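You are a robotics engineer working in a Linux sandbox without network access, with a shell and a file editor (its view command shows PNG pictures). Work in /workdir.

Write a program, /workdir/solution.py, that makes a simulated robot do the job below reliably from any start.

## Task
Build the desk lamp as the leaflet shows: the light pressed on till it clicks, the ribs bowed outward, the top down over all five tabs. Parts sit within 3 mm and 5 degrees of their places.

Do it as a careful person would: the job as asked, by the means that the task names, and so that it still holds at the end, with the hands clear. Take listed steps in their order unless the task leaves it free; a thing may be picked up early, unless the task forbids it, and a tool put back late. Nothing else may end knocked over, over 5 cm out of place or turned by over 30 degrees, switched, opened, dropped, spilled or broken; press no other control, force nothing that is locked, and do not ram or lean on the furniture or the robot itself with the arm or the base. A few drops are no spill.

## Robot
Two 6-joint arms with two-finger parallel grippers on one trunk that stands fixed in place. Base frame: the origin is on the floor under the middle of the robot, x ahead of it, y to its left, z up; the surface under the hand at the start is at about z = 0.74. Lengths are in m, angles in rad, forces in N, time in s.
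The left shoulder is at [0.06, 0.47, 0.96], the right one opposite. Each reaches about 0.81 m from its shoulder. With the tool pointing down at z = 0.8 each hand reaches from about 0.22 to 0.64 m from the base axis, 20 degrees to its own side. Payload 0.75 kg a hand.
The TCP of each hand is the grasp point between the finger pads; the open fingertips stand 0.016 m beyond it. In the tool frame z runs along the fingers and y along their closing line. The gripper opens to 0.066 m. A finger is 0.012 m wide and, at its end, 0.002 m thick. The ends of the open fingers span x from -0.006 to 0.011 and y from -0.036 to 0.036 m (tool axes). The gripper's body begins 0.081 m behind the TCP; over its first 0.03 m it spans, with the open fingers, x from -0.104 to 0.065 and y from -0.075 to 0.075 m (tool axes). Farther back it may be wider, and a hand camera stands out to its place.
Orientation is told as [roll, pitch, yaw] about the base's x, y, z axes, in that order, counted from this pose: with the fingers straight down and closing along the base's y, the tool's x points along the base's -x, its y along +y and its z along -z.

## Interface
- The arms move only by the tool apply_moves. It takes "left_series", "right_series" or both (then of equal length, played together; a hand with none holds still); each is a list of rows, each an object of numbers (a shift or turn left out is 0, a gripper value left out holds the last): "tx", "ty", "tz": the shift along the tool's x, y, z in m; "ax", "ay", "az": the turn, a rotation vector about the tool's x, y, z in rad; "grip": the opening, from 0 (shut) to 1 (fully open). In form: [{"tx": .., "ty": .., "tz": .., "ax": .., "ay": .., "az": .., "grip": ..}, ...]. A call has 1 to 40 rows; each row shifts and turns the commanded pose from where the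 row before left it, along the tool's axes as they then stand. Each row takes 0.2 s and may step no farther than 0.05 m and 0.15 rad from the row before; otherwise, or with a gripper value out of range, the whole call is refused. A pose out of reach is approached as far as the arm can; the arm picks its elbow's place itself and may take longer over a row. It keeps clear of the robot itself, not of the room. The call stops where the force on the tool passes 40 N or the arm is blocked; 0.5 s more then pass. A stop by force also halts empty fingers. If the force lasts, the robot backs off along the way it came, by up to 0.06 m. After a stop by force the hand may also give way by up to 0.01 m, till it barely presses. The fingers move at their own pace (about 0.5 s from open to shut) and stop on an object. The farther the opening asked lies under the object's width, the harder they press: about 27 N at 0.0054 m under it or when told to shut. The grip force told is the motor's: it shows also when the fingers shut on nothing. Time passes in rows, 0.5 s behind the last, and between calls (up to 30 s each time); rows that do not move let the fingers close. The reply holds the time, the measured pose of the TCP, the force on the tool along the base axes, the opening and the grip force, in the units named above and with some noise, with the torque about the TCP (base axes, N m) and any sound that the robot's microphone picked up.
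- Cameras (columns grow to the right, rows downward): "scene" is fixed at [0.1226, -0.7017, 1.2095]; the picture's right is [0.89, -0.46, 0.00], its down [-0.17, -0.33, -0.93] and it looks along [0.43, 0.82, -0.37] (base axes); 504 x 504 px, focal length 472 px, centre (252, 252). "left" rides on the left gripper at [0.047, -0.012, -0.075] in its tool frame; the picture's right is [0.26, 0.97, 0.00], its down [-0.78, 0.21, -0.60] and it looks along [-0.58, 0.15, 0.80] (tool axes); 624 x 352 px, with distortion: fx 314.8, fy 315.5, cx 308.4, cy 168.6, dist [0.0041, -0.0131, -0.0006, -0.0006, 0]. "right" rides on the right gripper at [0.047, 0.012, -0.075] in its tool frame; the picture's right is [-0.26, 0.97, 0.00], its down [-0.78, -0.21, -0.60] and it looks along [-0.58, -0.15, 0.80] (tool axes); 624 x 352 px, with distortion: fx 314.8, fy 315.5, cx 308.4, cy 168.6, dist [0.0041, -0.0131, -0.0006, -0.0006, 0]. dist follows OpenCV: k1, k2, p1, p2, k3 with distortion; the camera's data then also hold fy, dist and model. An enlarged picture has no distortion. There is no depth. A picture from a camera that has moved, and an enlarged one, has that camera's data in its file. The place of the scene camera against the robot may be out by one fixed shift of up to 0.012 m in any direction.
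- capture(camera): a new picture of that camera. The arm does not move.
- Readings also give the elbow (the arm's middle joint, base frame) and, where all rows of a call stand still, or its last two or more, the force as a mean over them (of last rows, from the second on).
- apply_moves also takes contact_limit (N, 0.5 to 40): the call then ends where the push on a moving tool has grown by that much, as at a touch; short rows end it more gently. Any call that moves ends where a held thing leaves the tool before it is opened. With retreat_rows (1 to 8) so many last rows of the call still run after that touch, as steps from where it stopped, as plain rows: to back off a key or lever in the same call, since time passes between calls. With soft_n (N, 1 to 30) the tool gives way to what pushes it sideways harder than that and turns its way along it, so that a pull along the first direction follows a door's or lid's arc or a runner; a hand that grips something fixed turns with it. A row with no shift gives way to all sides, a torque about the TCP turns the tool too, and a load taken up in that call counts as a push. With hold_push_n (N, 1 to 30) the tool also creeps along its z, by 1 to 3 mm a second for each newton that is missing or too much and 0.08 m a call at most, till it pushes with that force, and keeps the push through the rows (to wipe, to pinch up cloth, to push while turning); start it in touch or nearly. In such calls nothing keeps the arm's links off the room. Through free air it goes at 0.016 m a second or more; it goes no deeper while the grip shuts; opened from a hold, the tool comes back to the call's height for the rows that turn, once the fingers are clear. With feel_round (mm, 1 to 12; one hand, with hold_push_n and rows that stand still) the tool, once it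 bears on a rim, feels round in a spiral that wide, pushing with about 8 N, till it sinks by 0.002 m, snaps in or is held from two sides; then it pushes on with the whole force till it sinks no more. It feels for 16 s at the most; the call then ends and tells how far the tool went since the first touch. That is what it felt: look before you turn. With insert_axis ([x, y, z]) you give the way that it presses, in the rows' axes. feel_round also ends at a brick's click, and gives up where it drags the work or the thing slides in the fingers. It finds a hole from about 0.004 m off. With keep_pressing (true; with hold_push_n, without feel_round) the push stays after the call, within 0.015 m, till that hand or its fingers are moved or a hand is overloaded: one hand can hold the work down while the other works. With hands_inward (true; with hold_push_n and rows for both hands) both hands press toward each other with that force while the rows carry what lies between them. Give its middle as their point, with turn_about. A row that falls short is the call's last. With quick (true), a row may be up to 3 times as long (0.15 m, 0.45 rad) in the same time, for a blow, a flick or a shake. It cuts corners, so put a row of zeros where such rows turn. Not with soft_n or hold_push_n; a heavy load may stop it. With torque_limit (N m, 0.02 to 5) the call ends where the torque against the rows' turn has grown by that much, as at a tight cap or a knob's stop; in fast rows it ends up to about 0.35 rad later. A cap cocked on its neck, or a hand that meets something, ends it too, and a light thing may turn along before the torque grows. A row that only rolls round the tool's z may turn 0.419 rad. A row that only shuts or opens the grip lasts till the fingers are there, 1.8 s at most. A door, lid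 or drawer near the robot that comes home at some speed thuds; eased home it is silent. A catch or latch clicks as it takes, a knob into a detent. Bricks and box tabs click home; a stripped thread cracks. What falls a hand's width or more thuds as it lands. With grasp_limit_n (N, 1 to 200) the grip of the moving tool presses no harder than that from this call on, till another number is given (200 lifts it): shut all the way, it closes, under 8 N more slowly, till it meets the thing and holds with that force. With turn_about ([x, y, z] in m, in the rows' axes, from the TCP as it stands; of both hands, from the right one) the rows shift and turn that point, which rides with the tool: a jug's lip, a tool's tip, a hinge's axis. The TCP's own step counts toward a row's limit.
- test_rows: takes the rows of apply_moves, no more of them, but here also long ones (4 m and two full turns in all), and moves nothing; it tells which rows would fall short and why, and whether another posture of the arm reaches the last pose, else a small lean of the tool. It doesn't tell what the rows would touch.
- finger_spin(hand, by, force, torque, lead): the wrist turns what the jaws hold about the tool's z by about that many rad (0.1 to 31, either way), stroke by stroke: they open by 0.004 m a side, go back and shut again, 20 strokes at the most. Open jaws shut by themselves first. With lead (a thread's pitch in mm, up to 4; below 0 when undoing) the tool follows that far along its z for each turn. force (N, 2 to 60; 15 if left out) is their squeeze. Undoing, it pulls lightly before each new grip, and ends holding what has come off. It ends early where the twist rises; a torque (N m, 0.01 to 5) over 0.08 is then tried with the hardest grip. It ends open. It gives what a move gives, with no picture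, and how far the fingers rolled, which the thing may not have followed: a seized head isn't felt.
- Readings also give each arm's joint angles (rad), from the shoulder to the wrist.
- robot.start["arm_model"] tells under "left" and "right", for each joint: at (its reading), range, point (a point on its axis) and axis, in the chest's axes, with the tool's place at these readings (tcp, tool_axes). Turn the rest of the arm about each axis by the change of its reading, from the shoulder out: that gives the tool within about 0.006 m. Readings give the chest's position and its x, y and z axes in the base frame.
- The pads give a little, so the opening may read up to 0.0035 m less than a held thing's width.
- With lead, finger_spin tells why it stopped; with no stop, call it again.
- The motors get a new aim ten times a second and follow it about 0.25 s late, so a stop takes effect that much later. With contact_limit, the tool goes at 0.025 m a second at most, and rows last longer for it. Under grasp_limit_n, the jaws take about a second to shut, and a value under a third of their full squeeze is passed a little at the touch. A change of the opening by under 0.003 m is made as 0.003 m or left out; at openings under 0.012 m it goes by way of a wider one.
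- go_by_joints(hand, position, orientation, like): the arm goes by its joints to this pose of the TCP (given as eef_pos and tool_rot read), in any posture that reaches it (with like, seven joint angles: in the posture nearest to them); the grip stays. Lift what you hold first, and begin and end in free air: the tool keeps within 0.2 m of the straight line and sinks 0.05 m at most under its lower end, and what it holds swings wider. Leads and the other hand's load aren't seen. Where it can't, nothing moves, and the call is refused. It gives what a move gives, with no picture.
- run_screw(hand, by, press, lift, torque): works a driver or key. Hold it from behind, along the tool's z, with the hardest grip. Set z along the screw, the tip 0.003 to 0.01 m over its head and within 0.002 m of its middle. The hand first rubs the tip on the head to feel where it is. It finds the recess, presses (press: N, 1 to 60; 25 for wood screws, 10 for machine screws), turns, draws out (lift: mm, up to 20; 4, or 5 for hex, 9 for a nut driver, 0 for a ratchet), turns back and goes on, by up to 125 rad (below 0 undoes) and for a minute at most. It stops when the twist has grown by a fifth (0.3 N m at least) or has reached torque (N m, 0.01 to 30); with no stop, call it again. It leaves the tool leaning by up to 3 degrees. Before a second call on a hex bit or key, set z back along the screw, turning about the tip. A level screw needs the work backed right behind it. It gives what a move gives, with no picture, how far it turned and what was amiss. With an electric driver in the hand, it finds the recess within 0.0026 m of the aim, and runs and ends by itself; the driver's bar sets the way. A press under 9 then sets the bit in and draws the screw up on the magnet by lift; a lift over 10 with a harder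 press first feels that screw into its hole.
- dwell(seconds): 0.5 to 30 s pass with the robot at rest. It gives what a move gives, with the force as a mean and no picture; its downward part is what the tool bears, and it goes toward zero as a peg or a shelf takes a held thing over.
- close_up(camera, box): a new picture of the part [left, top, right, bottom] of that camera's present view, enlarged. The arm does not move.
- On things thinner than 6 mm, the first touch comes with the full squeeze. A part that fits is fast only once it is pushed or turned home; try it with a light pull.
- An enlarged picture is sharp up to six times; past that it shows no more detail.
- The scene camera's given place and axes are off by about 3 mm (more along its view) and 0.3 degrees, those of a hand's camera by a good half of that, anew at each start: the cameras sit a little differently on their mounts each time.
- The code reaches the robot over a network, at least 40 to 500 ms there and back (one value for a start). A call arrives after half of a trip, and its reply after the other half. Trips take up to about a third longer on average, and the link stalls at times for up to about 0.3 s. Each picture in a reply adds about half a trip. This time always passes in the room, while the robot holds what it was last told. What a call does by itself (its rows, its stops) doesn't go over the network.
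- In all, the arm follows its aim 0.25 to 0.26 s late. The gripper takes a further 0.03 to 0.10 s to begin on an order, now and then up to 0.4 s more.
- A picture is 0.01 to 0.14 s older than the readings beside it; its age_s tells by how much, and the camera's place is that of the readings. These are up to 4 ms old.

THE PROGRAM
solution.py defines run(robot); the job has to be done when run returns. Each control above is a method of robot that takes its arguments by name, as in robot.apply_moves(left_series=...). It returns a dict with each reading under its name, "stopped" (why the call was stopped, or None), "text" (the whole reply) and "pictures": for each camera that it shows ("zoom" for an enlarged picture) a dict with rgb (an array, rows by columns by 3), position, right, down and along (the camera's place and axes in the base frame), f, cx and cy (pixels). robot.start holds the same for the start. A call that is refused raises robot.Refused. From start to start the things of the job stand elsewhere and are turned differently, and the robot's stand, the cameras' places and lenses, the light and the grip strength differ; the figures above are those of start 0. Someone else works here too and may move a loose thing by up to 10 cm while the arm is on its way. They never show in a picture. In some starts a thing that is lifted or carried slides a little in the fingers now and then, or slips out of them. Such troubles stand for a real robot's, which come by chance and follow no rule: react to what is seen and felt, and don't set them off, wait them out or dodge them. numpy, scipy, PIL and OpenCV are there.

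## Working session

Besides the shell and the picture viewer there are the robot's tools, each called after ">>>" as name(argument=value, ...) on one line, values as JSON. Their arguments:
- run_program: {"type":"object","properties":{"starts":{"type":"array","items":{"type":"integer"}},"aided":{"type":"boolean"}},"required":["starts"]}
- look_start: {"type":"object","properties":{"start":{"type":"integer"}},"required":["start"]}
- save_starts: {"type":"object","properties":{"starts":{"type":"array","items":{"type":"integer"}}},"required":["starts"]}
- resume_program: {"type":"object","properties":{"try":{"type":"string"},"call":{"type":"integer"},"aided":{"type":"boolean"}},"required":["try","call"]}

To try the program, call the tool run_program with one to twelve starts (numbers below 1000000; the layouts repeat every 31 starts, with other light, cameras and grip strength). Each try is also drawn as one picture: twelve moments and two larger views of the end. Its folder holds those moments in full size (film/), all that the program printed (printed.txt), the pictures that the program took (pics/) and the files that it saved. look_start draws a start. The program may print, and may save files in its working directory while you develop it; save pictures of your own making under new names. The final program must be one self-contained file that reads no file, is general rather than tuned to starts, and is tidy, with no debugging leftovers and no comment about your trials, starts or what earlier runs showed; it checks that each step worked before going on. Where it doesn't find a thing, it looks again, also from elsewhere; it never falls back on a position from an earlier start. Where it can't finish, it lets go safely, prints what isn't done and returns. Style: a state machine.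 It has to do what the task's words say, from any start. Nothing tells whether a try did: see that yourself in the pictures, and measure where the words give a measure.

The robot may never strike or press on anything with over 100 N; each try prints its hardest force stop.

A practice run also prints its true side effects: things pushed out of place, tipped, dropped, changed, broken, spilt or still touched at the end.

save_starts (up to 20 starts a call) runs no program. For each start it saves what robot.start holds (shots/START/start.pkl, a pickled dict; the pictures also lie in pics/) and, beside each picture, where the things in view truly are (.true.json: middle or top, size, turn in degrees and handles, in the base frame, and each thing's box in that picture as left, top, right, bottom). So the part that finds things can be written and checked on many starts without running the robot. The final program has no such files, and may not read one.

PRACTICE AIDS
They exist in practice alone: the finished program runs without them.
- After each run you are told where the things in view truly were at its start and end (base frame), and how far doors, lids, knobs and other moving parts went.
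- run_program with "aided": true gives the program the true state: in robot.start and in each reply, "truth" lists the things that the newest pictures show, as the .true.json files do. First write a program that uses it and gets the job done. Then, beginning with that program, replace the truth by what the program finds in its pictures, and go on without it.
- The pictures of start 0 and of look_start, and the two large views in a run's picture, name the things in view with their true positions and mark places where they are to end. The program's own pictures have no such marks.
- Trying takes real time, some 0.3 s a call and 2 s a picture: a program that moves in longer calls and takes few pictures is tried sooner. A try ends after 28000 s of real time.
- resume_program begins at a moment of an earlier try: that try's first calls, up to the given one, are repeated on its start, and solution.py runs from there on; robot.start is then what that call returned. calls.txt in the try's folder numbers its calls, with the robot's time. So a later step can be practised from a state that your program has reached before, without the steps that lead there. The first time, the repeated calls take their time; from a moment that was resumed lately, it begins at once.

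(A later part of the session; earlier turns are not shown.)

```bash
cd /workdir/dev; cat p5_job.py
```

```text
from p4_plan import *  # DBG


# ---------------------------------------------------------------- the job

ON_TABLE = np.array([10 * MM, 10 * MM, 1.5 * MM, 0.005, 0.005, 0.1])     # how far a fit may stray from its guess
IN_HAND = np.array([3 * MM, 3 * MM, 4 * MM, 0.01, 0.01, 0.03])
NEAR_SEAT = np.array([3 * MM, 3 * MM, 0.01, 0.01, 0.01, 0.03])
ANYHOW = np.array([0.03, 0.03, 0.03, 0.1, 0.1, 0.1])
RIB_STANDING = np.array([3 * MM, 3 * MM, 0.05 * MM, 0.01, 0.0005, 0.01])
RIB_IN_SLOT = np.array([2 * MM, 2 * MM, 3 * MM, 0.04, 0.04, 0.02])
RIB_SWINGING = np.array([0.05 * MM, 0.02 * MM, 0.05 * MM, 0.0003, 0.15, 0.0003])
RIB_HANGING = np.array([0.05 * MM, 1 * MM, 0.05 * MM, 0.01, 0.15, 0.01])
RIB_OPENING = 0.022
NOTHING = np.zeros((0, 4))
CRUISE = 0.985
PARK = {"left": pose(tool_axes(0.0), (0.33, 0.52, 1.03)), "right": pose(tool_axes(0.0), (0.31, -0.45, 1.03))}
SURVEY = (("right", 0.29, -0.33, 0.0), ("right", 0.28, -0.18, 0.0), ("left", 0.28, 0.12, -0.35),
          ("left", 0.26, 0.15, 0.05), ("left", 0.27, 0.35, 0.0), ("left", 0.30, 0.55, 0.0))
SURVEY_SHIFTS = ((0.0, 0.0, 0.0), (0.04, 0.04, 0.25), (-0.03, 0.02, -0.25))
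STATIONS = {"left": ((0, -0.3, 0.3), (0.8, -0.1, 0.3), (-0.8, -0.1, 0.3), (0, 0.3, 0.38)),      # turn, lean, distance
            "right": ((0, -0.1, 0.33), (0.6, 0.3, 0.36), (-0.6, 0.2, 0.33), (0, 0.5, 0.5))}
ALL_ROUND = ((0, -0.3, 0.28), (1.3, -0.2, 0.28), (2.5, -0.2, 0.28), (-1.3, -0.2, 0.28), (-2.5, -0.2, 0.28))
LEAST_MATCH = {"base": 0.5, "top": 0.62, "light": 0.6, "tube": 0.3, "block": 0.42}
RIM = {"light": 9 * MM, "tube": 20 * MM, "rib": RIB_TAB, "top": 12 * MM}      # how far over its seat a part bears if it misses
TAPS = [0.6 * MM * np.sqrt(k) * np.array([np.sin(2.4 * k), np.cos(2.4 * k)]) for k in range(14)]
MOST_TROUBLES, MOST_STEPS = 8, 80


class Job:
    """The state machine. Each state does one step, checks it and names the next; a step that does
    not work out leads to recover, after which decide goes on from how things then stand."""

    def __init__(self, robot):
        self.robot = robot
        self.calibration = Calibration({side: camera_mount(robot.start, side) for side in SHOULDER})
        self.arms = {side: Arm(robot, side, self.calibration) for side in SHOULDER}
        self.left, self.right = self.arms["left"], self.arms["right"]
        self.seats = list(range(5))       # the block's seats that still hold a rib
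        self.ribs = []                    # the ribs in the base, as their directions from its middle
        self.parts = {"base": BASE, "light": PUCK, "tube": TUBE, "top": TOP, "block": block_with(self.seats)}
        self.at = {}                      # where the parts are that stand on the table by themselves
        self.fitted = []                  # the round parts that are on the lamp
        self.load = None                  # what a hand carries
        self.site = None                  # where the base was last slid to
        self.block_home = None
        self.troubles = 0

    def run(self, state):
        steps = 0
        while state is not None:
            self.robot.checkpoint(self, state.__name__)  # DBG
            if state.__name__ == self.robot.cfg.get("stop"): return  # DBG
            steps += 1
            if state != self.give_up and (self.troubles > MOST_TROUBLES or steps > MOST_STEPS):
                state = self.give_up
            try:
                state = state()
            except (Trouble, self.robot.Refused) as trouble:
                print(f"{state.__name__}: {trouble}")
                self.robot.note("!! TROUBLE", state.__name__, trouble)  # DBG
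                self.troubles += 1
                state = None if state == self.give_up else self.recover
        print("Not done: " + ", ".join(self.undone()) if self.undone() else "The lamp is built.")

    def undone(self):
        steps = [f"the {name} is not on the lamp" for name in ("light", "tube", "top") if name not in self.fitted]
        steps += [f"{5 - len(self.ribs)} of the ribs are not in the base"] * (len(self.ribs) < 5)
        return steps + ["the block is not back in its place"] * self.block_away()

    # ------------------------------------------------------------ what stands where

    def slot(self, direction):
        """The base's slot that lies nearest to this direction from its middle."""
        return slot_pose(self.at["base"], round((direction - yaw_of(self.at["base"])) / FIFTH))

    def free_slot(self):
        return self.slot(self.ribs[-1] + FIFTH if self.ribs else 0.0)

    def block_away(self):
        if self.block_home is None or "block" not in self.at:
            return False
        off = difference(self.block_home, self.at["block"])
        return bool(norm(off[:2]) > 0.035 or abs(wrap(off[5], np.pi)) > 0.3)

    def obstacles(self, *but):
        rows = [posts(self.parts[name], T) for name, T in self.at.items() if name not in but]
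        if self.fitted and "base" in self.at and "base" not in but:
            height = RIB_TOP + 0.01 if self.ribs else self.parts[self.fitted[-1]].height
            rows.append([(*self.at["base"][:2, 3], 0.078 if self.ribs else 0.03, BASE.level + height)])
        return np.vstack(rows + [NOTHING])

    def bodies(self, *but):
        """Convex bodies of the things that may hide an edge."""
        bodies = [carry(T, self.parts[name].hull) for name, T in self.at.items() if name in ("light", "tube") and name not in but]
        bodies += [carry(self.seat_of(name), self.parts[name].hull) for name in self.fitted if name not in but]
        ribs = [self.slot(direction) for direction in self.ribs if "ribs" not in but]
        if "block" in self.at and "block" not in but:
            ribs += [self.at["block"] @ RIB_SEATS[k] for k in self.seats]
        return bodies + [carry(T, RIB_CORNERS) for T in ribs]

    def seat_of(self, name):
        return shifted(self.at["base"], UP * (RIB_BODY + 6 * MM if name == "top" else 0.0))

    def place_for_block(self, obstacles):
        goal = block_goal(self.at["block"], self.seats, obstacles)
        if goal is None:
            raise Trouble("there is no place for the block within the left hand's reach")
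        return goal

    def lane(self):
        """The room that the block needs on its way to the left hand."""
        return swept(self.parts["block"], self.at["block"], self.place_for_block(NOTHING))

    def set_seats(self, seats):
        self.seats, self.parts["block"] = seats, block_with(seats)

    # ------------------------------------------------------------ getting about

    def travel(self, arm, T, flip=False):
        """Brings the empty hand to T, over everything on the table."""
        if arm.target[2, 3] < CRUISE - 0.02:
            arm.go(raised(arm.side, arm.target, CRUISE))
        q = backward(arm.shoulder, T)
        arm.swing(self.calibration.joints(arm.side, raised(arm.side, T, CRUISE), flipped(q) if flip else q))
        if T[2, 3] < CRUISE:
            arm.go(T)

    def park(self, arm):
        if norm(arm.target[:3, 3] - PARK[arm.side][:3, 3]) > 0.03:
            self.travel(arm, PARK[arm.side])

    def bring(self, place):
        """Carries the load to a pose, just over what stands on the way."""
        load, obstacles = self.load, self.obstacles()
        arm, first, last = load.arm, load.arm.target, place @ inverse(load.held)
        for level in np.arange(min(first[2, 3], last[2, 3]), 1.05, 0.01):
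            stops = [raised(arm.side, first, level), raised(arm.side, last, level), last]
            if all(clearance(T, arm.width, obstacles, 1.0) > 0.012 and apart(carry(T @ load.held, load.hull), obstacles) > 0.012
                   for T in [stops[0]] + between(*stops[:2], 0.015, 0.2)):
                break
        self.robot.note("  bring at", level)  # DBG
        arm.anchor()
        arm.move(*(B for A, B in zip([first] + stops, stops) if norm(difference(A, B)) > 1e-4))
        load.check()

    def station(self, arm, point, turn, lean, distance):
        """A pose from which the camera sees the point between the fingers; None if the arm has none."""
        mount = self.calibration.mounts[arm.side]
        for more, farther in chain(*(product(np.arange(0, 1.1, 0.1), steps) for steps in ((0.0, 0.03, 0.06, 0.1), (0.15, 0.2)))):
            R = tool_axes(bearing(arm.side, point) + turn, lean + more)
            sight = (distance + farther) * mount[:3, :3] @ unit(np.array([0, -0.15, 1]))
            T = pose(R, point - R @ (sight + mount[:3, 3]))
            if reaches(arm.side, T) and T[2, 3] > 0.935 and 0.2 < T[0, 3] < 0.6:
                return T
        return None

    def view_from_above(self, arm, point, turn, lean, distance):
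        """Goes to where the camera sees the point, turned as nearly as may be that far from the arm's own direction."""
        for angle in (turn, 0.7 * turn, 0.35 * turn, 0.0, 0.5, -0.5):
            T = self.station(arm, point, angle, lean, distance)
            if T is not None:
                self.park(self.right if arm is self.left else self.left)
                return self.travel(arm, T)
        raise Trouble(f"the {arm.side} camera cannot get a view of its work")

    # ------------------------------------------------------------ looking

    def sight_base(self, arm, stations, least):
        """Looks at the base from these stations and lets the calibration learn from it."""
        for station in stations:
            near = self.at["base"]
            if self.station(arm, near[:3, 3], *station) is None:
                continue
            self.view_from_above(arm, near[:3, 3], *station)
            slack = 0.03 if self.calibration.looks(arm.side) > 1 else 0.07
            view = arm.look(near[:3, 3], BASE.radius + slack)
            T, match = spot(view, BASE, near[:2, 3], (slack, slack))
            if match < 0.35:
                raise Trouble("the base is not where it was")
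            T, share, count = fit(view, BASE.edges, T, ANYHOW, 6 * MM, self.bodies())
            if share > 0.6 and count > 100:
                self.at["base"] = self.calibration.learn(arm.side, view.q, inverse(view.pose) @ T)
            self.robot.note("  sight", arm.side, match, share, count, "d", (T[:3, 3] - near[:3, 3]) / MM, "tilt", tilt_of(T) / DEG, "rise", self.calibration.rise)  # DBG
        if self.calibration.looks(arm.side, here=True) < least:
            raise Trouble(f"the {arm.side} camera did not see the base well enough")

    def arm_for(self, point):
        return self.left if point[1] > -0.05 else self.right

    def find(self, models, views, last=None, level=None):
        """The best match for a part's models in these views, apart from where other parts stand. Where
        there is no good one, a hand looks again, at the part's last place and at the likeliest ones."""
        name = models[0].name

        def matches(pictures):
            for view in pictures:
                view.pose = self.calibration.camera(view.side, view.q)
                for part in models:
                    T, match = spot(view, part, level=level)
                    if T is not None and gap(posts(part, T), self.obstacles()) > -0.02:
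                        yield match, T

        def closer_looks(places):
            for point in places:
                arm = self.arm_for(point)
                if self.station(arm, point, 0, -0.2, 0.4) is not None:
                    self.view_from_above(arm, point, 0, -0.2, 0.4)
                    yield arm.look()

        ranked = sorted(matches(views), key=lambda found: -found[0])
        places = [T[:3, 3] for T in [last] + [T for _, T in ranked[:2]] if T is not None]
        for match, T in chain(ranked[:1], matches(closer_looks(places))):
            self.robot.note("  spotted", name, match, T[:3, 3] / MM)  # DBG
            if match > LEAST_MATCH[name]:
                return T
        raise Trouble(f"the {name} is not to be seen")

    def find_tube(self, views, last):
        """Finds the tube, and tells from above it whether it stands or has fallen over."""
        point = self.find([TUBE, FALLEN_TUBE], views, last)[:3, 3]
        arm = self.arm_for(point)
        self.view_from_above(arm, point, 0, -0.2, 0.32)
        view = arm.look(point, 0.12)
        for part in (TUBE, FALLEN_TUBE):
            T, _ = spot(view, part, point[:2], (0.06, 0.06))
            self.robot.note("  tube", part is TUBE, T is not None and fit(view, part.edges, T, ON_TABLE, 5 * MM, self.bodies())[1:])  # DBG
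            if T is not None and fit(view, part.edges, T, ON_TABLE, 5 * MM, self.bodies())[1] > 0.45:
                self.parts["tube"] = part
                return T
        raise Trouble("the tube neither stands nor lies on the table")

    def find_base(self, views, last):
        """Finds the base, and has both cameras learn from it if they have not yet."""
        T = self.find([BASE], [view for view in views if view.side == "left"], last)
        if last is None or norm(T[:3, 3] - last[:3, 3]) > 0.02:
            self.calibration.base_moved()
        self.at["base"] = last if self.calibration.looks("left", here=True) else T
        if self.calibration.looks("left") > 2:
            self.sight_base(self.left, STATIONS["left"][:2], 1)
        else:
            self.sight_base(self.left, STATIONS["left"], 2)
        if not self.calibration.looks("right"):
            self.sight_base(self.right, STATIONS["right"], 1)

    def find_lamp(self, views, last):
        """Finds the base by its tube, once the ribs hide much of it."""
        T = self.find([TUBE], views, last, BASE.level)
        self.view_from_above(self.left, T[:3, 3] + 0.03 * UP, 0, -0.3, 0.3)
        view = self.left.look(T[:3, 3] + 0.03 * UP, 0.1)
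        T, match = spot(view, TUBE, T[:2, 3], (0.03, 0.03), BASE.level)
        if match < LEAST_MATCH["tube"]:
            raise Trouble("the lamp is not where it was")
        self.at["base"] = flat_pose(*T[:3, 3], yaw_of(last))
        T, share, count = fit(view, BASE.edges, self.at["base"], ON_TABLE, 4 * MM, self.bodies())
        self.robot.note("  lamp", match, share, count, difference(last, T) * 1000)  # DBG
        moved = norm(T[:2, 3] - last[:2, 3]) > (4 * MM if share > 0.5 else 10 * MM)
        self.at["base"] = flat_pose(*T[:2, 3], BASE.level, yaw_of(T)) if moved else last

    def check_table(self, arm):
        """Makes sure that no part in view has left its place."""
        view = arm.look()
        for name, T in self.at.items():
            if (view.classes(carry(T, ring(14) + self.parts[name].middle * (name != "block"))) == MAT).mean() > 0.7:
                raise Trouble(f"the {name} is not where it was")

    def measure(self, arm, name, slack=0.0):
        """Measures a standing part from where the arm is; slack is how far off it may be."""
        part, before = self.parts[name], self.at[name]
        view = arm.look(carry(before, part.middle), np.hypot(part.radius, part.height / 3) + 0.006 + slack)
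        spotted, match = spot(view, part, before[:2, 3], (slack + 0.015,) * 2, before[2, 3])
< truncated lines 272-441 >
...ide_block(self, goal):
        arm, posture = self.right, block_posture(self.at["block"], goal)
        if posture is None:
            raise Trouble("the right arm cannot slide the block")
        if self.block_home is None:
            self.block_home = self.at["block"]
        lean, flip = posture
        self.robot.note("  posture", lean, flip)  # DBG
        self.travel(arm, block_grasp(self.at["block"], lean, OVER_BLOCK), flip)

        def approach():
            for height in (0.048, 0.033, 0.022, 0.013, 0.0):
                yield block_grasp(self.measure(arm, "block") if height > 0.02 else self.at["block"], lean, height)

        arm.creep(approach())
        if abs(arm.grip(0.0, 200) - 0.059) > 4 * MM:
            raise Trouble("the fingers missed the block")
        held = inverse(arm.tool) @ self.at["block"]
        arm.move(goal @ inverse(held), speed=0.07)
        T = arm.tool @ held
        self.robot.note("  slid block", difference(goal, T)[:3] / MM, difference(goal, T)[3:] / DEG, arm.width / MM)  # DBG
        self.at["block"] = flat_pose(*T[:2, 3], goal[2, 3], yaw_of(T))
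        self.leave(arm, to=block_grasp(self.at["block"], lean, OVER_BLOCK))
        self.measure(arm, "block")
        return self.decide

    def look_at_block(self):
        self.view_from_above(self.right, self.at["block"][:3, 3] + 0.03 * UP, 0, -0.2, 0.36)
        self.check_table(self.right)
        self.measure(self.right, "block", 0.03)

    # ------------------------------------------------------------ putting a part on the lamp

    def seat_for_load(self):
        """The load's pose on the lamp; a round part is turned as suits the wrist."""
        if self.load.name == "rib":
            return self.free_slot()
        seat = self.seat_of(self.load.name)
        turn = yaw_of(pose(tool_axes(bearing("left", seat[:3, 3]))) @ self.load.held) - yaw_of(seat)
        return seat @ flat_pose(0, 0, 0, round(turn / FIFTH) * FIFTH if self.load.name == "top" else turn)

    def aims(self, seat):
        """Hangs the load just over its seat, again and again, and yields the place that it is aimed at."""
        load, arm, rim = self.load, self.left, RIM[self.load.name]
        aim, aside = seat, (0.008, -0.005) if load.name == "rib" else (0.0, 0.0)
        self.bring(seat @ flat_pose(aside[0], 0, rim + 0.022))
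        for x, y in TAPS:
            arm.move(aim @ flat_pose(0, aside[1], rim + 0.011) @ inverse(load.held), speed=0.05)
            load.check()
            aim = self.sight_seat(seat) @ flat_pose(x, y, 0)
            over = shifted(aim, (rim + 0.006) * UP) @ inverse(load.held)
            arm.move(over, speed=0.05)
            arm.settle(over, 1.0 * MM, 2)
            yield aim
            arm.move(over, speed=0.05)
        raise Trouble(f"the {load.name} would not go into its place")

    def sink(self, aim, height):
        """Lowers the load toward this height over its aim; returns the height at which it stays."""
        self.left.glide(shifted(aim, height * UP) @ inverse(self.load.held), speed=0.025)
        self.load.check()
        off = difference(aim, self.load.pose)
        self.robot.note("  sink", height / MM, off[:3] / MM, off[3:] / DEG, self.left.force)  # DBG
        return off[2]

    def enters(self, aim):
        """Whether the load, lowered gently, sinks past the rim of its seat."""
        rim = RIM[self.load.name]
        height = self.sink(aim, rim - 5 * MM)
        if height > rim + 3 * MM and self.load.name == "rib":      # it hangs lower in the fingers than it seemed to
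            self.load.held = self.load.held @ pose(None, (rim - MM - height) * UP)
        return height < rim - 1.5 * MM and self.sink(aim, rim - 9 * MM) < rim - 5.5 * MM

    def stand_rib(self, slot):
        """Stands the carried rib in a slot and lets go; one that then stands high or askew is set anew."""
        origin = self.load.origin
        for _ in range(3):
            aim = next(aim for aim in self.aims(slot) if self.enters(aim) and self.sink(aim, -3 * MM) < 3.5 * MM
                       and norm(difference(aim, self.load.pose)[:2]) < 6 * MM)
            self.leave(self.left, 0.013)
            T = self.measure_standing_rib(aim)
            if T[2, 3] - aim[2, 3] < 3 * MM and tilt_of(T) < 3 * DEG:
                return
            self.draw_rib(T, origin)
        raise Trouble("the rib does not go down into its slot")

    # ------------------------------------------------------------ states

    def survey(self):
        """Looks the table over, each time from other places, and finds the parts that are not on the lamp."""
        views, (dx, dy, turn) = [], SURVEY_SHIFTS[self.troubles % len(SURVEY_SHIFTS)]
        for side, x, y, yaw in SURVEY:
            self.park(self.right if side == "left" else self.left)
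            self.travel(self.arms[side], pose(tool_axes(yaw + turn, -0.25), (x + dx, y + dy, 1.08)))
            views.append(self.arms[side].look())
        last, self.at = self.at, {}
        try:
            if "top" in self.fitted:
                self.at["base"] = last["base"]
            else:
                (self.find_lamp if self.ribs else self.find_base)(views, last.get("base"))
            for name in ("block", "light", "top"):
                if name not in self.fitted:
                    self.at[name] = self.find([self.parts[name]], views, last.get(name))
            if "tube" not in self.fitted:
                self.at["tube"] = self.find_tube(views, last.get("tube"))
        finally:
            self.at = {**last, **self.at}
        return self.decide

    def decide(self):
        base = self.at["base"]
        if self.parts["tube"] is FALLEN_TUBE:
            return self.right_tube
        if not self.ribs:
            chosen = self.fitted or self.site is not None and norm(base[:3, 3] - self.site[:3, 3]) < 0.02
            if not (slots_in_reach(base) if chosen else slots_in_reach(base, 0.015) and gap(posts(BASE, base), self.lane()) > 0.015):
                return self.place_base
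            if self.calibration.looks("left", here=True) < 3:
                return self.study_base
        if "light" not in self.fitted or "tube" not in self.fitted:
            return self.take_part
        if self.seats:
            return self.take_rib if ribs_in_reach(self.at["block"], self.seats) else self.fetch_block
        if len(self.ribs) < 5:
            return self.give_up
        if "top" not in self.fitted:
            return self.take_part
        return self.return_block if self.block_away() else self.finish

    def place_base(self):
        """Clears the way and slides the base to where the left hand reaches all its slots."""
        start, lane = self.at["base"], self.lane()
        loose, handle = [name for name in ("tube", "light", "top") if name in self.at], (["base"] + self.fitted)[-1]
        site = base_goal(start, lane, posts(self.parts["block"], self.at["block"]),
                         [posts(self.parts[name], self.at[name]) for name in loose])
        if site is None:
            raise Trouble("there is no room for the base")
        way, lamp = swept(BASE, start, site), np.array([(*site[:2, 3], 0.078, BASE.level + RIB_TOP)])
        for name in loose:
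            if gap(way, posts(self.parts[name], self.at[name])) < 0.015:
                return self.shift(name, np.vstack([way, lane]) if name == "top" else way,
                                  np.vstack([self.obstacles(name, "base"), lamp if name == "top" else posts(BASE, site)]))
        self.site, towards = site, site[:3, 3] - start[:3, 3]
        stages = [(arm, shifted(start, 0.07 * unit(towards))) for arm in self.arms.values() if norm(towards) > 0.1]

        def plan(obstacles):
            for arm, goal in [(self.left, site)] + stages:
                grasp = choose_pinch(arm.side, self.parts[handle], [start] + between(start, goal, 0.05), obstacles)
                if grasp:
                    return arm, goal, grasp
            return None

        chosen = plan(self.obstacles("base"))
        if chosen is None:
            return self.make_way("base", plan)
        arm, site, grasp = chosen
        start = self.take(arm, "base", *grasp, by=handle)
        held = inverse(arm.tool) @ start
        self.calibration.base_moved()
        arm.move(shifted(site, 0.002 * UP) @ inverse(held), speed=0.06)
        self.robot.note("  slid", difference(site, arm.tool @ held)[:3] / MM, arm.width / MM)  # DBG
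        arm.move(shifted(arm.target, (site - arm.tool @ held)[:3, 3] * (1, 1, 0)), speed=0.03)
        self.robot.note("  slid", difference(site, arm.tool @ held)[:3] / MM, arm.width / MM)  # DBG
        self.at["base"] = flat_pose(*(arm.tool @ held)[:2, 3], BASE.level, yaw_of(site))
        self.leave(arm)
        return self.decide

    def right_tube(self):
        """Takes the fallen tube near one end, turns it upright and stands it on a free place."""
        def plan(obstacles):
            return plan_righting(self.at["tube"], obstacles)

        chosen = plan(self.obstacles("tube"))
        if chosen is None:
            return self.make_way("tube", plan)
        side, self.at["tube"], grasp, place = chosen
        arm = self.arms[side]
        self.robot.note("  righting", side, (inverse(self.at["tube"]) @ self.at["tube"] @ grasp)[:3, 2], place[:3, 3] / MM)  # DBG
        self.view_from_above(arm, self.at["tube"][:3, 3], 0, -0.2, 0.3)
        lying = self.close_in(arm, "tube", TUBE, lambda T: T @ grasp, 0.05)
        self.parts["tube"], self.load = TUBE, Load(arm, "tube", lying @ LYING, TUBE.hull)
        del self.at["tube"]
        self.put_down(place)
        return self.survey

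    def study_base(self):
        self.sight_base(self.left, ALL_ROUND, 2)
        return self.decide

    def take_part(self):
        """Takes the next round part from straight above, having first moved it if that cannot be done."""
        name = next(name for name in ("light", "tube", "top") if name not in self.fitted)
        grasp = choose_pinch("left", self.parts[name], [self.at[name]], self.obstacles(name), (0.0,))
        if grasp is None:
            return self.shift(name, NOTHING, self.obstacles(name))
        self.lift(self.left, name, *grasp)
        return self.press_light if name == "light" else self.set_round

    def press_light(self):
        arm = self.left
        for aim in self.aims(self.seat_for_load()):
            self.sink(aim, RIM["light"] - 6 * MM)
            rest = arm.aim(arm.q)
            for force in (8, 12, 16, 20, 23):
                arm.send([rest + arm.give(-force * UP, aim[:3, 3])] * 3)
                self.robot.note("  push", force, difference(aim, self.load.pose)[:3] / MM, arm.force)  # DBG
                if "snap" in arm.reply["text"] or "click" in arm.reply["text"]:
                    self.fitted.append("light")
                    self.leave(arm)
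                    return self.decide
                self.load.check()

    def set_round(self):
        """Lowers the tube over the light, or the top over the tabs."""
        name = self.load.name
        for aim in self.aims(self.seat_for_load()):
            if self.enters(aim) and (self.sink(aim, -3.5 * MM) < 2.5 * MM or self.sink(aim, -8 * MM) < 4 * MM):
                self.leave(self.left)
                self.check_seated(name)
                return self.decide

    def check_seated(self, name):
        part, seat = self.parts[name], self.seat_of(name)
        self.view_from_above(self.left, carry(seat, part.middle), 0.0, -0.3, 0.22)
        view = self.left.look(carry(seat, part.middle), 0.08)
        T, share, count = fit(view, TOP_RIM if name == "top" else part.edges, seat, NEAR_SEAT, 6 * MM)
        off = difference(seat, T)
        self.robot.note("  seated", name, share, count, off[:3] / MM, tilt_of(T) / DEG)  # DBG
        if share < 0.35 or norm(off[:2]) > 5 * MM or off[2] > 5 * MM:
            raise Trouble(f"the {name} does not sit in its place")
        self.fitted.append(name)
        if name == "top":
            self.ribs = [direction for direction in self.ribs if shows_tab(view, shifted(self.slot(direction), (T - seat)[:3, 3]))]

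    def fetch_block(self):
        """Slides the block to where the left hand reaches its ribs."""
        lane = self.lane()
        if gap(lane, posts(TOP, self.at["top"])) < 0.015:
            return self.shift("top", lane, self.obstacles("top", "block"))
        self.look_at_block()
        return self.slide_block(self.place_for_block(self.obstacles("block")))

    def return_block(self):
        """Slides the block back to its place, or as near to it as the right arm can."""
        self.look_at_block()
        block, home = self.at["block"], self.block_home
        home = home @ flat_pose(0, 0, 0, round((yaw_of(block) - yaw_of(home)) / np.pi) * np.pi)
        for short, turn in product((0.0, 0.015), (0.0, 0.15, -0.15)):
            goal = shifted(home, short * unit(block[:3, 3] - home[:3, 3])) @ flat_pose(0, 0, 0, turn)
            if block_posture(block, goal) and gap(swept(self.parts["block"], block, goal), self.obstacles("block")) > -0.005:
                return self.slide_block(goal)
        return self.finish

    def take_rib(self):
        arm, seat = self.left, RIB_SEATS[self.seats[-1]]
        middle = carry(self.at["block"], (0, 0.6 * seat[1, 3], 0.04))
        self.view_from_above(arm, middle, wrap(yaw_of(self.at["block"]) + np.pi - bearing("left", middle)), -0.2, 0.3)
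        rib = self.measure(arm, "block", 0.02) @ seat
        near = backed(rib @ RIB_GRASP, 0.082)
        self.travel(arm, backed(near, 0.03))
        arm.move(near, opening=RIB_OPENING)
        arm.settle(near, 1.5 * MM, 2)
        rib = self.measure_rib(rib)
        self.draw_rib(rib, rib)
        self.set_seats(self.seats[:-1])
        return self.set_rib

    def set_rib(self):
        slot = self.free_slot()
        self.stand_rib(slot)
        self.ribs.append(yaw_of(slot))
        return self.decide

    def finish(self):
        for arm in self.arms.values():
            self.park(arm)
        return None

    def free_hands(self):
        """Puts what is carried back where it came from, opens the hands and lifts them clear."""
        load = self.load
        if load and load.slipped():
            self.load = None
        elif load and load.name == "rib":
            self.stand_rib(load.origin)
            self.set_seats(self.seats + [len(self.seats)])
        elif load:
            self.put_down(load.origin)
        for arm in self.arms.values():
            if arm.target[2, 3] < CRUISE - 0.02:
                arm.relax()
                arm.grip(arm.width + 0.018)
                arm.glide(backed(arm.target, 0.04), speed=0.1)
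                arm.go(raised(arm.side, arm.target, CRUISE))
            arm.grip(Arm.OPENING)

    def recover(self):
        self.free_hands()
        return self.survey

    def give_up(self):
        self.free_hands()
        return None
```

```bash
cd /workdir/dev; sed -n 268,445p p5_job.py
```

```text
        """Measures a standing part from where the arm is; slack is how far off it may be."""
        part, before = self.parts[name], self.at[name]
        view = arm.look(carry(before, part.middle), np.hypot(part.radius, part.height / 3) + 0.006 + slack)
        spotted, match = spot(view, part, before[:2, 3], (slack + 0.015,) * 2, before[2, 3])
        guesses = [before] + [spotted] * int(match > LEAST_MATCH[name] - 0.1)
        edges = clear_of_ribs(part.edges, carry(inverse(before), view.pose[:3, 3]), self.seats if name == "block" else ())
        fits = [fit(view, edges, T, ON_TABLE, 5 * MM, self.bodies(name)) for T in guesses]
        T, share, count = max(fits, key=lambda result: result[2])
        self.robot.note("  measure", name, match, np.array([f[1] for f in fits]), count, "d", (T[:3, 3] - before[:3, 3]) / MM, "tilt", tilt_of(T) / DEG)  # DBG
        if count < 30 or share < (0.2 if len(guesses) > 1 else 0.5):
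            if len(guesses) == 1:
                raise Trouble(f"the {name} is not where it was")
            T = spotted
        yaw = yaw_of(before) + (wrap(yaw_of(T) - yaw_of(before), part.period) if part.period else 0)
        self.at[name] = flat_pose(*T[:2, 3], before[2, 3], yaw)
        return flat_pose(*T[:3, 3], yaw)

    def measure_rib(self, guess):
        """Measures a rib that stands in the block, from close above it, where it shows against the mat."""
        view = self.left.look(carry(guess, (0.006, 0, 0.06)), 0.065)
        spread = np.array([4 * MM, 4 * MM, 1.5 * MM, 0.02, 0.01, 0.02])
        behind = self.bodies("block") + [carry(self.at["base"], BASE.hull)]
        T, share, count = fit(view, RIB_EDGES[RIB_EDGES[:, 2] > MM], guess, spread, 5 * MM, behind)
        self.robot.note("  rib", share, count, difference(guess, T)[:3] / MM, difference(guess, T)[3:] / DEG)  # DBG
        if share > 0.4 and count > 15:
            return T
        if not (view.classes(carry(guess, RIB_TAB_TOP)) == PLYWOOD).any():
            raise Trouble("the rib is not where it was")
        return guess

    def measure_standing_rib(self, slot):
        view = self.left.look(carry(slot, (0.006, 0, 0.06)), 0.065)
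        rows = rib_silhouette(carry(inverse(slot), view.pose[:3, 3]), BLONDNESS)
        fits = [fit(view, rows[rows[:, 2] > MM], shifted(slot, height * UP), RIB_IN_SLOT) for height in (0.0, 7 * MM, 14 * MM)]
        T, share, _ = max(fits, key=lambda result: result[1] - 15 * (result[0][2, 3] - slot[2, 3]))
        self.robot.note("  stands", share, np.array([f[1] for f in fits]), difference(slot, T)[:3] / MM, difference(slot, T)[3:] / DEG)  # DBG
        if share < 0.55:
            raise Trouble("the rib does not stand in its slot")
        return T

    def measure_held_rib(self, view, coarse, fine, lowest):
        """Measures how the rib sits in the fingers, where it may slide and swing: first in the whole
        view, then in an enlarged picture of its foot, which is returned."""
        load, arm = self.load, self.left
        T, pads = load.pose, carry(arm.tool, PADS)
        for reach, down, up in ((8, 20, 9), (5, 4, 4), (3, 2, 2), (2, 2, 2)):
            T = find_shoulder(view, T, np.arange(-down, up, 0.2) * MM)
            T, share, count = fit_rib(view, T, pads, coarse, reach * MM, lowest)
        self.robot.note("  held coarse", view.shade, share, count, difference(load.pose, T) * 1000)  # DBG
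        view = arm.look(carry(T, (0.009, 0.002, -0.004)), 0.018)
        T, share, count = fit_rib(view, T, pads, fine, 1.2 * MM, lowest)
        self.robot.note("  held", share, count, difference(load.pose @ pose(None, -RIB_TAB * UP), T @ pose(None, -RIB_TAB * UP)) * 1000, "tilt", tilt_of(T) / DEG, [t["tilt"] for t in self.robot.true("plywood rib") if norm(t["centre"] - carry(T, (0, 0, 0.056))) < 0.02])  # DBG
        if share > 0.5:
            load.held = inverse(arm.tool) @ T
        return view

    def sight_seat(self, seat):
        """Measures the load, which may have slid in the fingers, and its seat, which it hangs just over."""
        load, arm, base = self.load, self.left, self.at["base"]
        view = arm.look() if load.name == "rib" else arm.look(carry(load.pose, self.parts[load.name].middle), 0.08)
        if load.name != "top" and seat is not load.origin:
            spread = np.array([5 * MM, 5 * MM, 2 * MM, 0.01, 0.01, 0.03])
            seen, share, count = fit(view, BASE.edges, base, spread, 3 * MM, self.bodies() + [carry(load.pose, load.hull)])
            self.robot.note("  base here", share, count, difference(base, seen) * 1000)  # DBG
            if share < 0.4:
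                raise Trouble("the base is not where it was")
            if share > 0.6 and count > 30:
                seat = seen @ inverse(base) @ seat
        if load.name == "rib":
            view = self.measure_held_rib(view, RIB_SWINGING, RIB_HANGING, -RIB_TAB - MM)
            spread = np.array([2 * MM, 2 * MM, 0.1 * MM, 0.001, 0.001, 0.01])
            seen, share, count = fit(view, SLOT_EDGES, seat, spread, 2.5 * MM, [carry(load.pose, piece) for piece in RIB_PIECES])
            self.robot.note("  slot", share, count, difference(seat, seen) * 1000)  # DBG
            return seen if share > 0.5 else seat
        T, share, count = fit(view, self.parts[load.name].edges, load.pose, IN_HAND, 6 * MM)
        self.robot.note("  held", share, count, difference(load.pose, T) * 1000)  # DBG
        if share > 0.4:
            load.held = inverse(arm.tool) @ T
        return seat

    # ------------------------------------------------------------ taking and leaving

    def take(self, arm, name, turn, lean, by=None):
        """Grips a round part, or the base by the part that stands in its middle."""
        handle = self.parts[by or name]
        self.view_from_above(arm, carry(self.at[name], self.parts[name].middle), turn, max(lean - 0.3, -0.2), 0.27)
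        back = TABLE + handle.height - handle.level - PINCH[handle.name][1] + 0.012
        return self.close_in(arm, name, handle, lambda T: pinch(arm.side, handle, T, turn, lean), back)

    def close_in(self, arm, name, handle, grasp_for, back):
        """Measures a part from above and again from just behind its grasp, and grips it; returns its pose then."""
        self.check_table(arm)
        near = backed(grasp_for(self.measure(arm, name, 0.025)), back)
        self.travel(arm, backed(near, 0.04))
        arm.move(near, opening=opening_for(handle))
        arm.settle(near, 1.5 * MM, 2)
        grasp = grasp_for(self.measure(arm, name))
        arm.move(grasp, speed=0.06)
        self.robot.note("  at grasp", difference(grasp, arm.tool)[:3] / MM, difference(grasp, arm.tool)[3:] / DEG)  # DBG
        width = arm.grip(0.0, 12 if handle is TUBE else 200)
        self.robot.note("  gripped", name, width / MM, arm.reply[arm.side + "_gripper_force"])  # DBG
        if abs(width + MM - PINCH[handle.name][0]) > 4 * MM:
            raise Trouble(f"the fingers missed the {name}")
        T = self.measure(arm, name)
        self.robot.note("  in hand", name, (inverse(arm.tool) @ T)[:3, 3] / MM)  # DBG
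        return T

    def lift(self, arm, name, turn, lean):
        self.load = Load(arm, name, self.take(arm, name, turn, lean), self.parts[name].hull)
        del self.at[name]

    def draw_rib(self, rib, origin):
        """Grips a standing rib from just above it and draws it out of its slot."""
        arm, grasp = self.left, rib @ RIB_GRASP
        arm.grip(RIB_OPENING)
        arm.move(grasp, speed=0.06)
        arm.settle(grasp, 1.0 * MM, 2)
        if not 1.5 * MM < arm.grip(0.0, 200) < 6 * MM:
            raise Trouble("the fingers missed the rib")
        x, _, z, _, pitch, _ = difference(RIB_GRASP, inverse(flat_pose(*rib[:3, 3], yaw_of(rib))) @ arm.tool)
        self.robot.note("  before", difference(RIB_GRASP, inverse(rib) @ arm.tool) * 1000)  # DBG
        self.load = Load(arm, "rib", arm.tool @ inverse(RIB_GRASP @ motion([x, 0, z, 0, pitch, 0])), RIB_CORNERS)
        self.load.origin = origin
        self.measure_held_rib(arm.look(), RIB_STANDING, RIB_STANDING, MM)
        arm.move(shifted(arm.target, 0.03 * UP), speed=0.03)
        self.load.check()

    def leave(self, arm, wider=0.022, to=None):
        """Lets go and draws the hand back: along its fingers, unless a pose is given."""
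        self.load = None
        arm.relax()
        arm.grip(arm.width + wider)
        arm.move(backed(arm.target, 0.09) if to is None else to, speed=0.09)
        arm.anchor()
        arm.grip(Arm.OPENING)

    def put_down(self, place):
        """Stands the carried round part on the table."""
        load = self.load
        self.bring(shifted(place, 0.008 * UP))
        load.arm.move(shifted(place, -0.003 * UP) @ inverse(load.held), speed=0.03)
        self.at[load.name] = place
        self.leave(load.arm)

    def shift(self, name, keep_out, later, insist=True):
        """Moves a loose part to a free place where the left hand can take it from above."""
        def plan(obstacles):
            return plan_shift(self.parts[name], self.at[name], obstacles, np.vstack([obstacles, keep_out]), later)

        chosen = plan(self.obstacles(name))
        if chosen is None:
            return self.make_way(name, plan) if insist else None
        side, place, grasp = chosen
        self.robot.note("  shift", name, side, place[:3, 3] / MM, grasp)  # DBG
        self.lift(self.arms[side], name, *grasp)
        self.put_down(place)
        return self.decide

    def make_way(self, name, plan):
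        """Moves the thing that keeps the hands from a part; plan tells what can be done among given obstacles."""
        around = np.array([(*self.at[name][:2, 3], self.parts[name].radius + 0.13, CRUISE)])
        for other in ("tube", "top", "light"):
            if other != name and other in self.at and plan(self.obstacles(name, other)):
                if self.shift(other, around, self.obstacles(other), insist=False):
                    return self.decide
        block = self.at["block"]
        for back in (0.05, 0.1, 0.15):
            goal = shifted(block, -back * block[:3, 1] * np.sign(block[1, 1]))
            if block_posture(block, goal) and plan(np.vstack([self.obstacles(name, "block"), posts(self.parts["block"], goal)])):
                self.look_at_block()
                return self.slide_block(goal)
        raise Trouble(f"the hands cannot get at the {name}")

    def slide_block(self, goal):
        arm, posture = self.right, block_posture(self.at["block"], goal)
        if posture is None:
            raise Trouble("the right arm cannot slide the block")
        if self.block_home is None:
```

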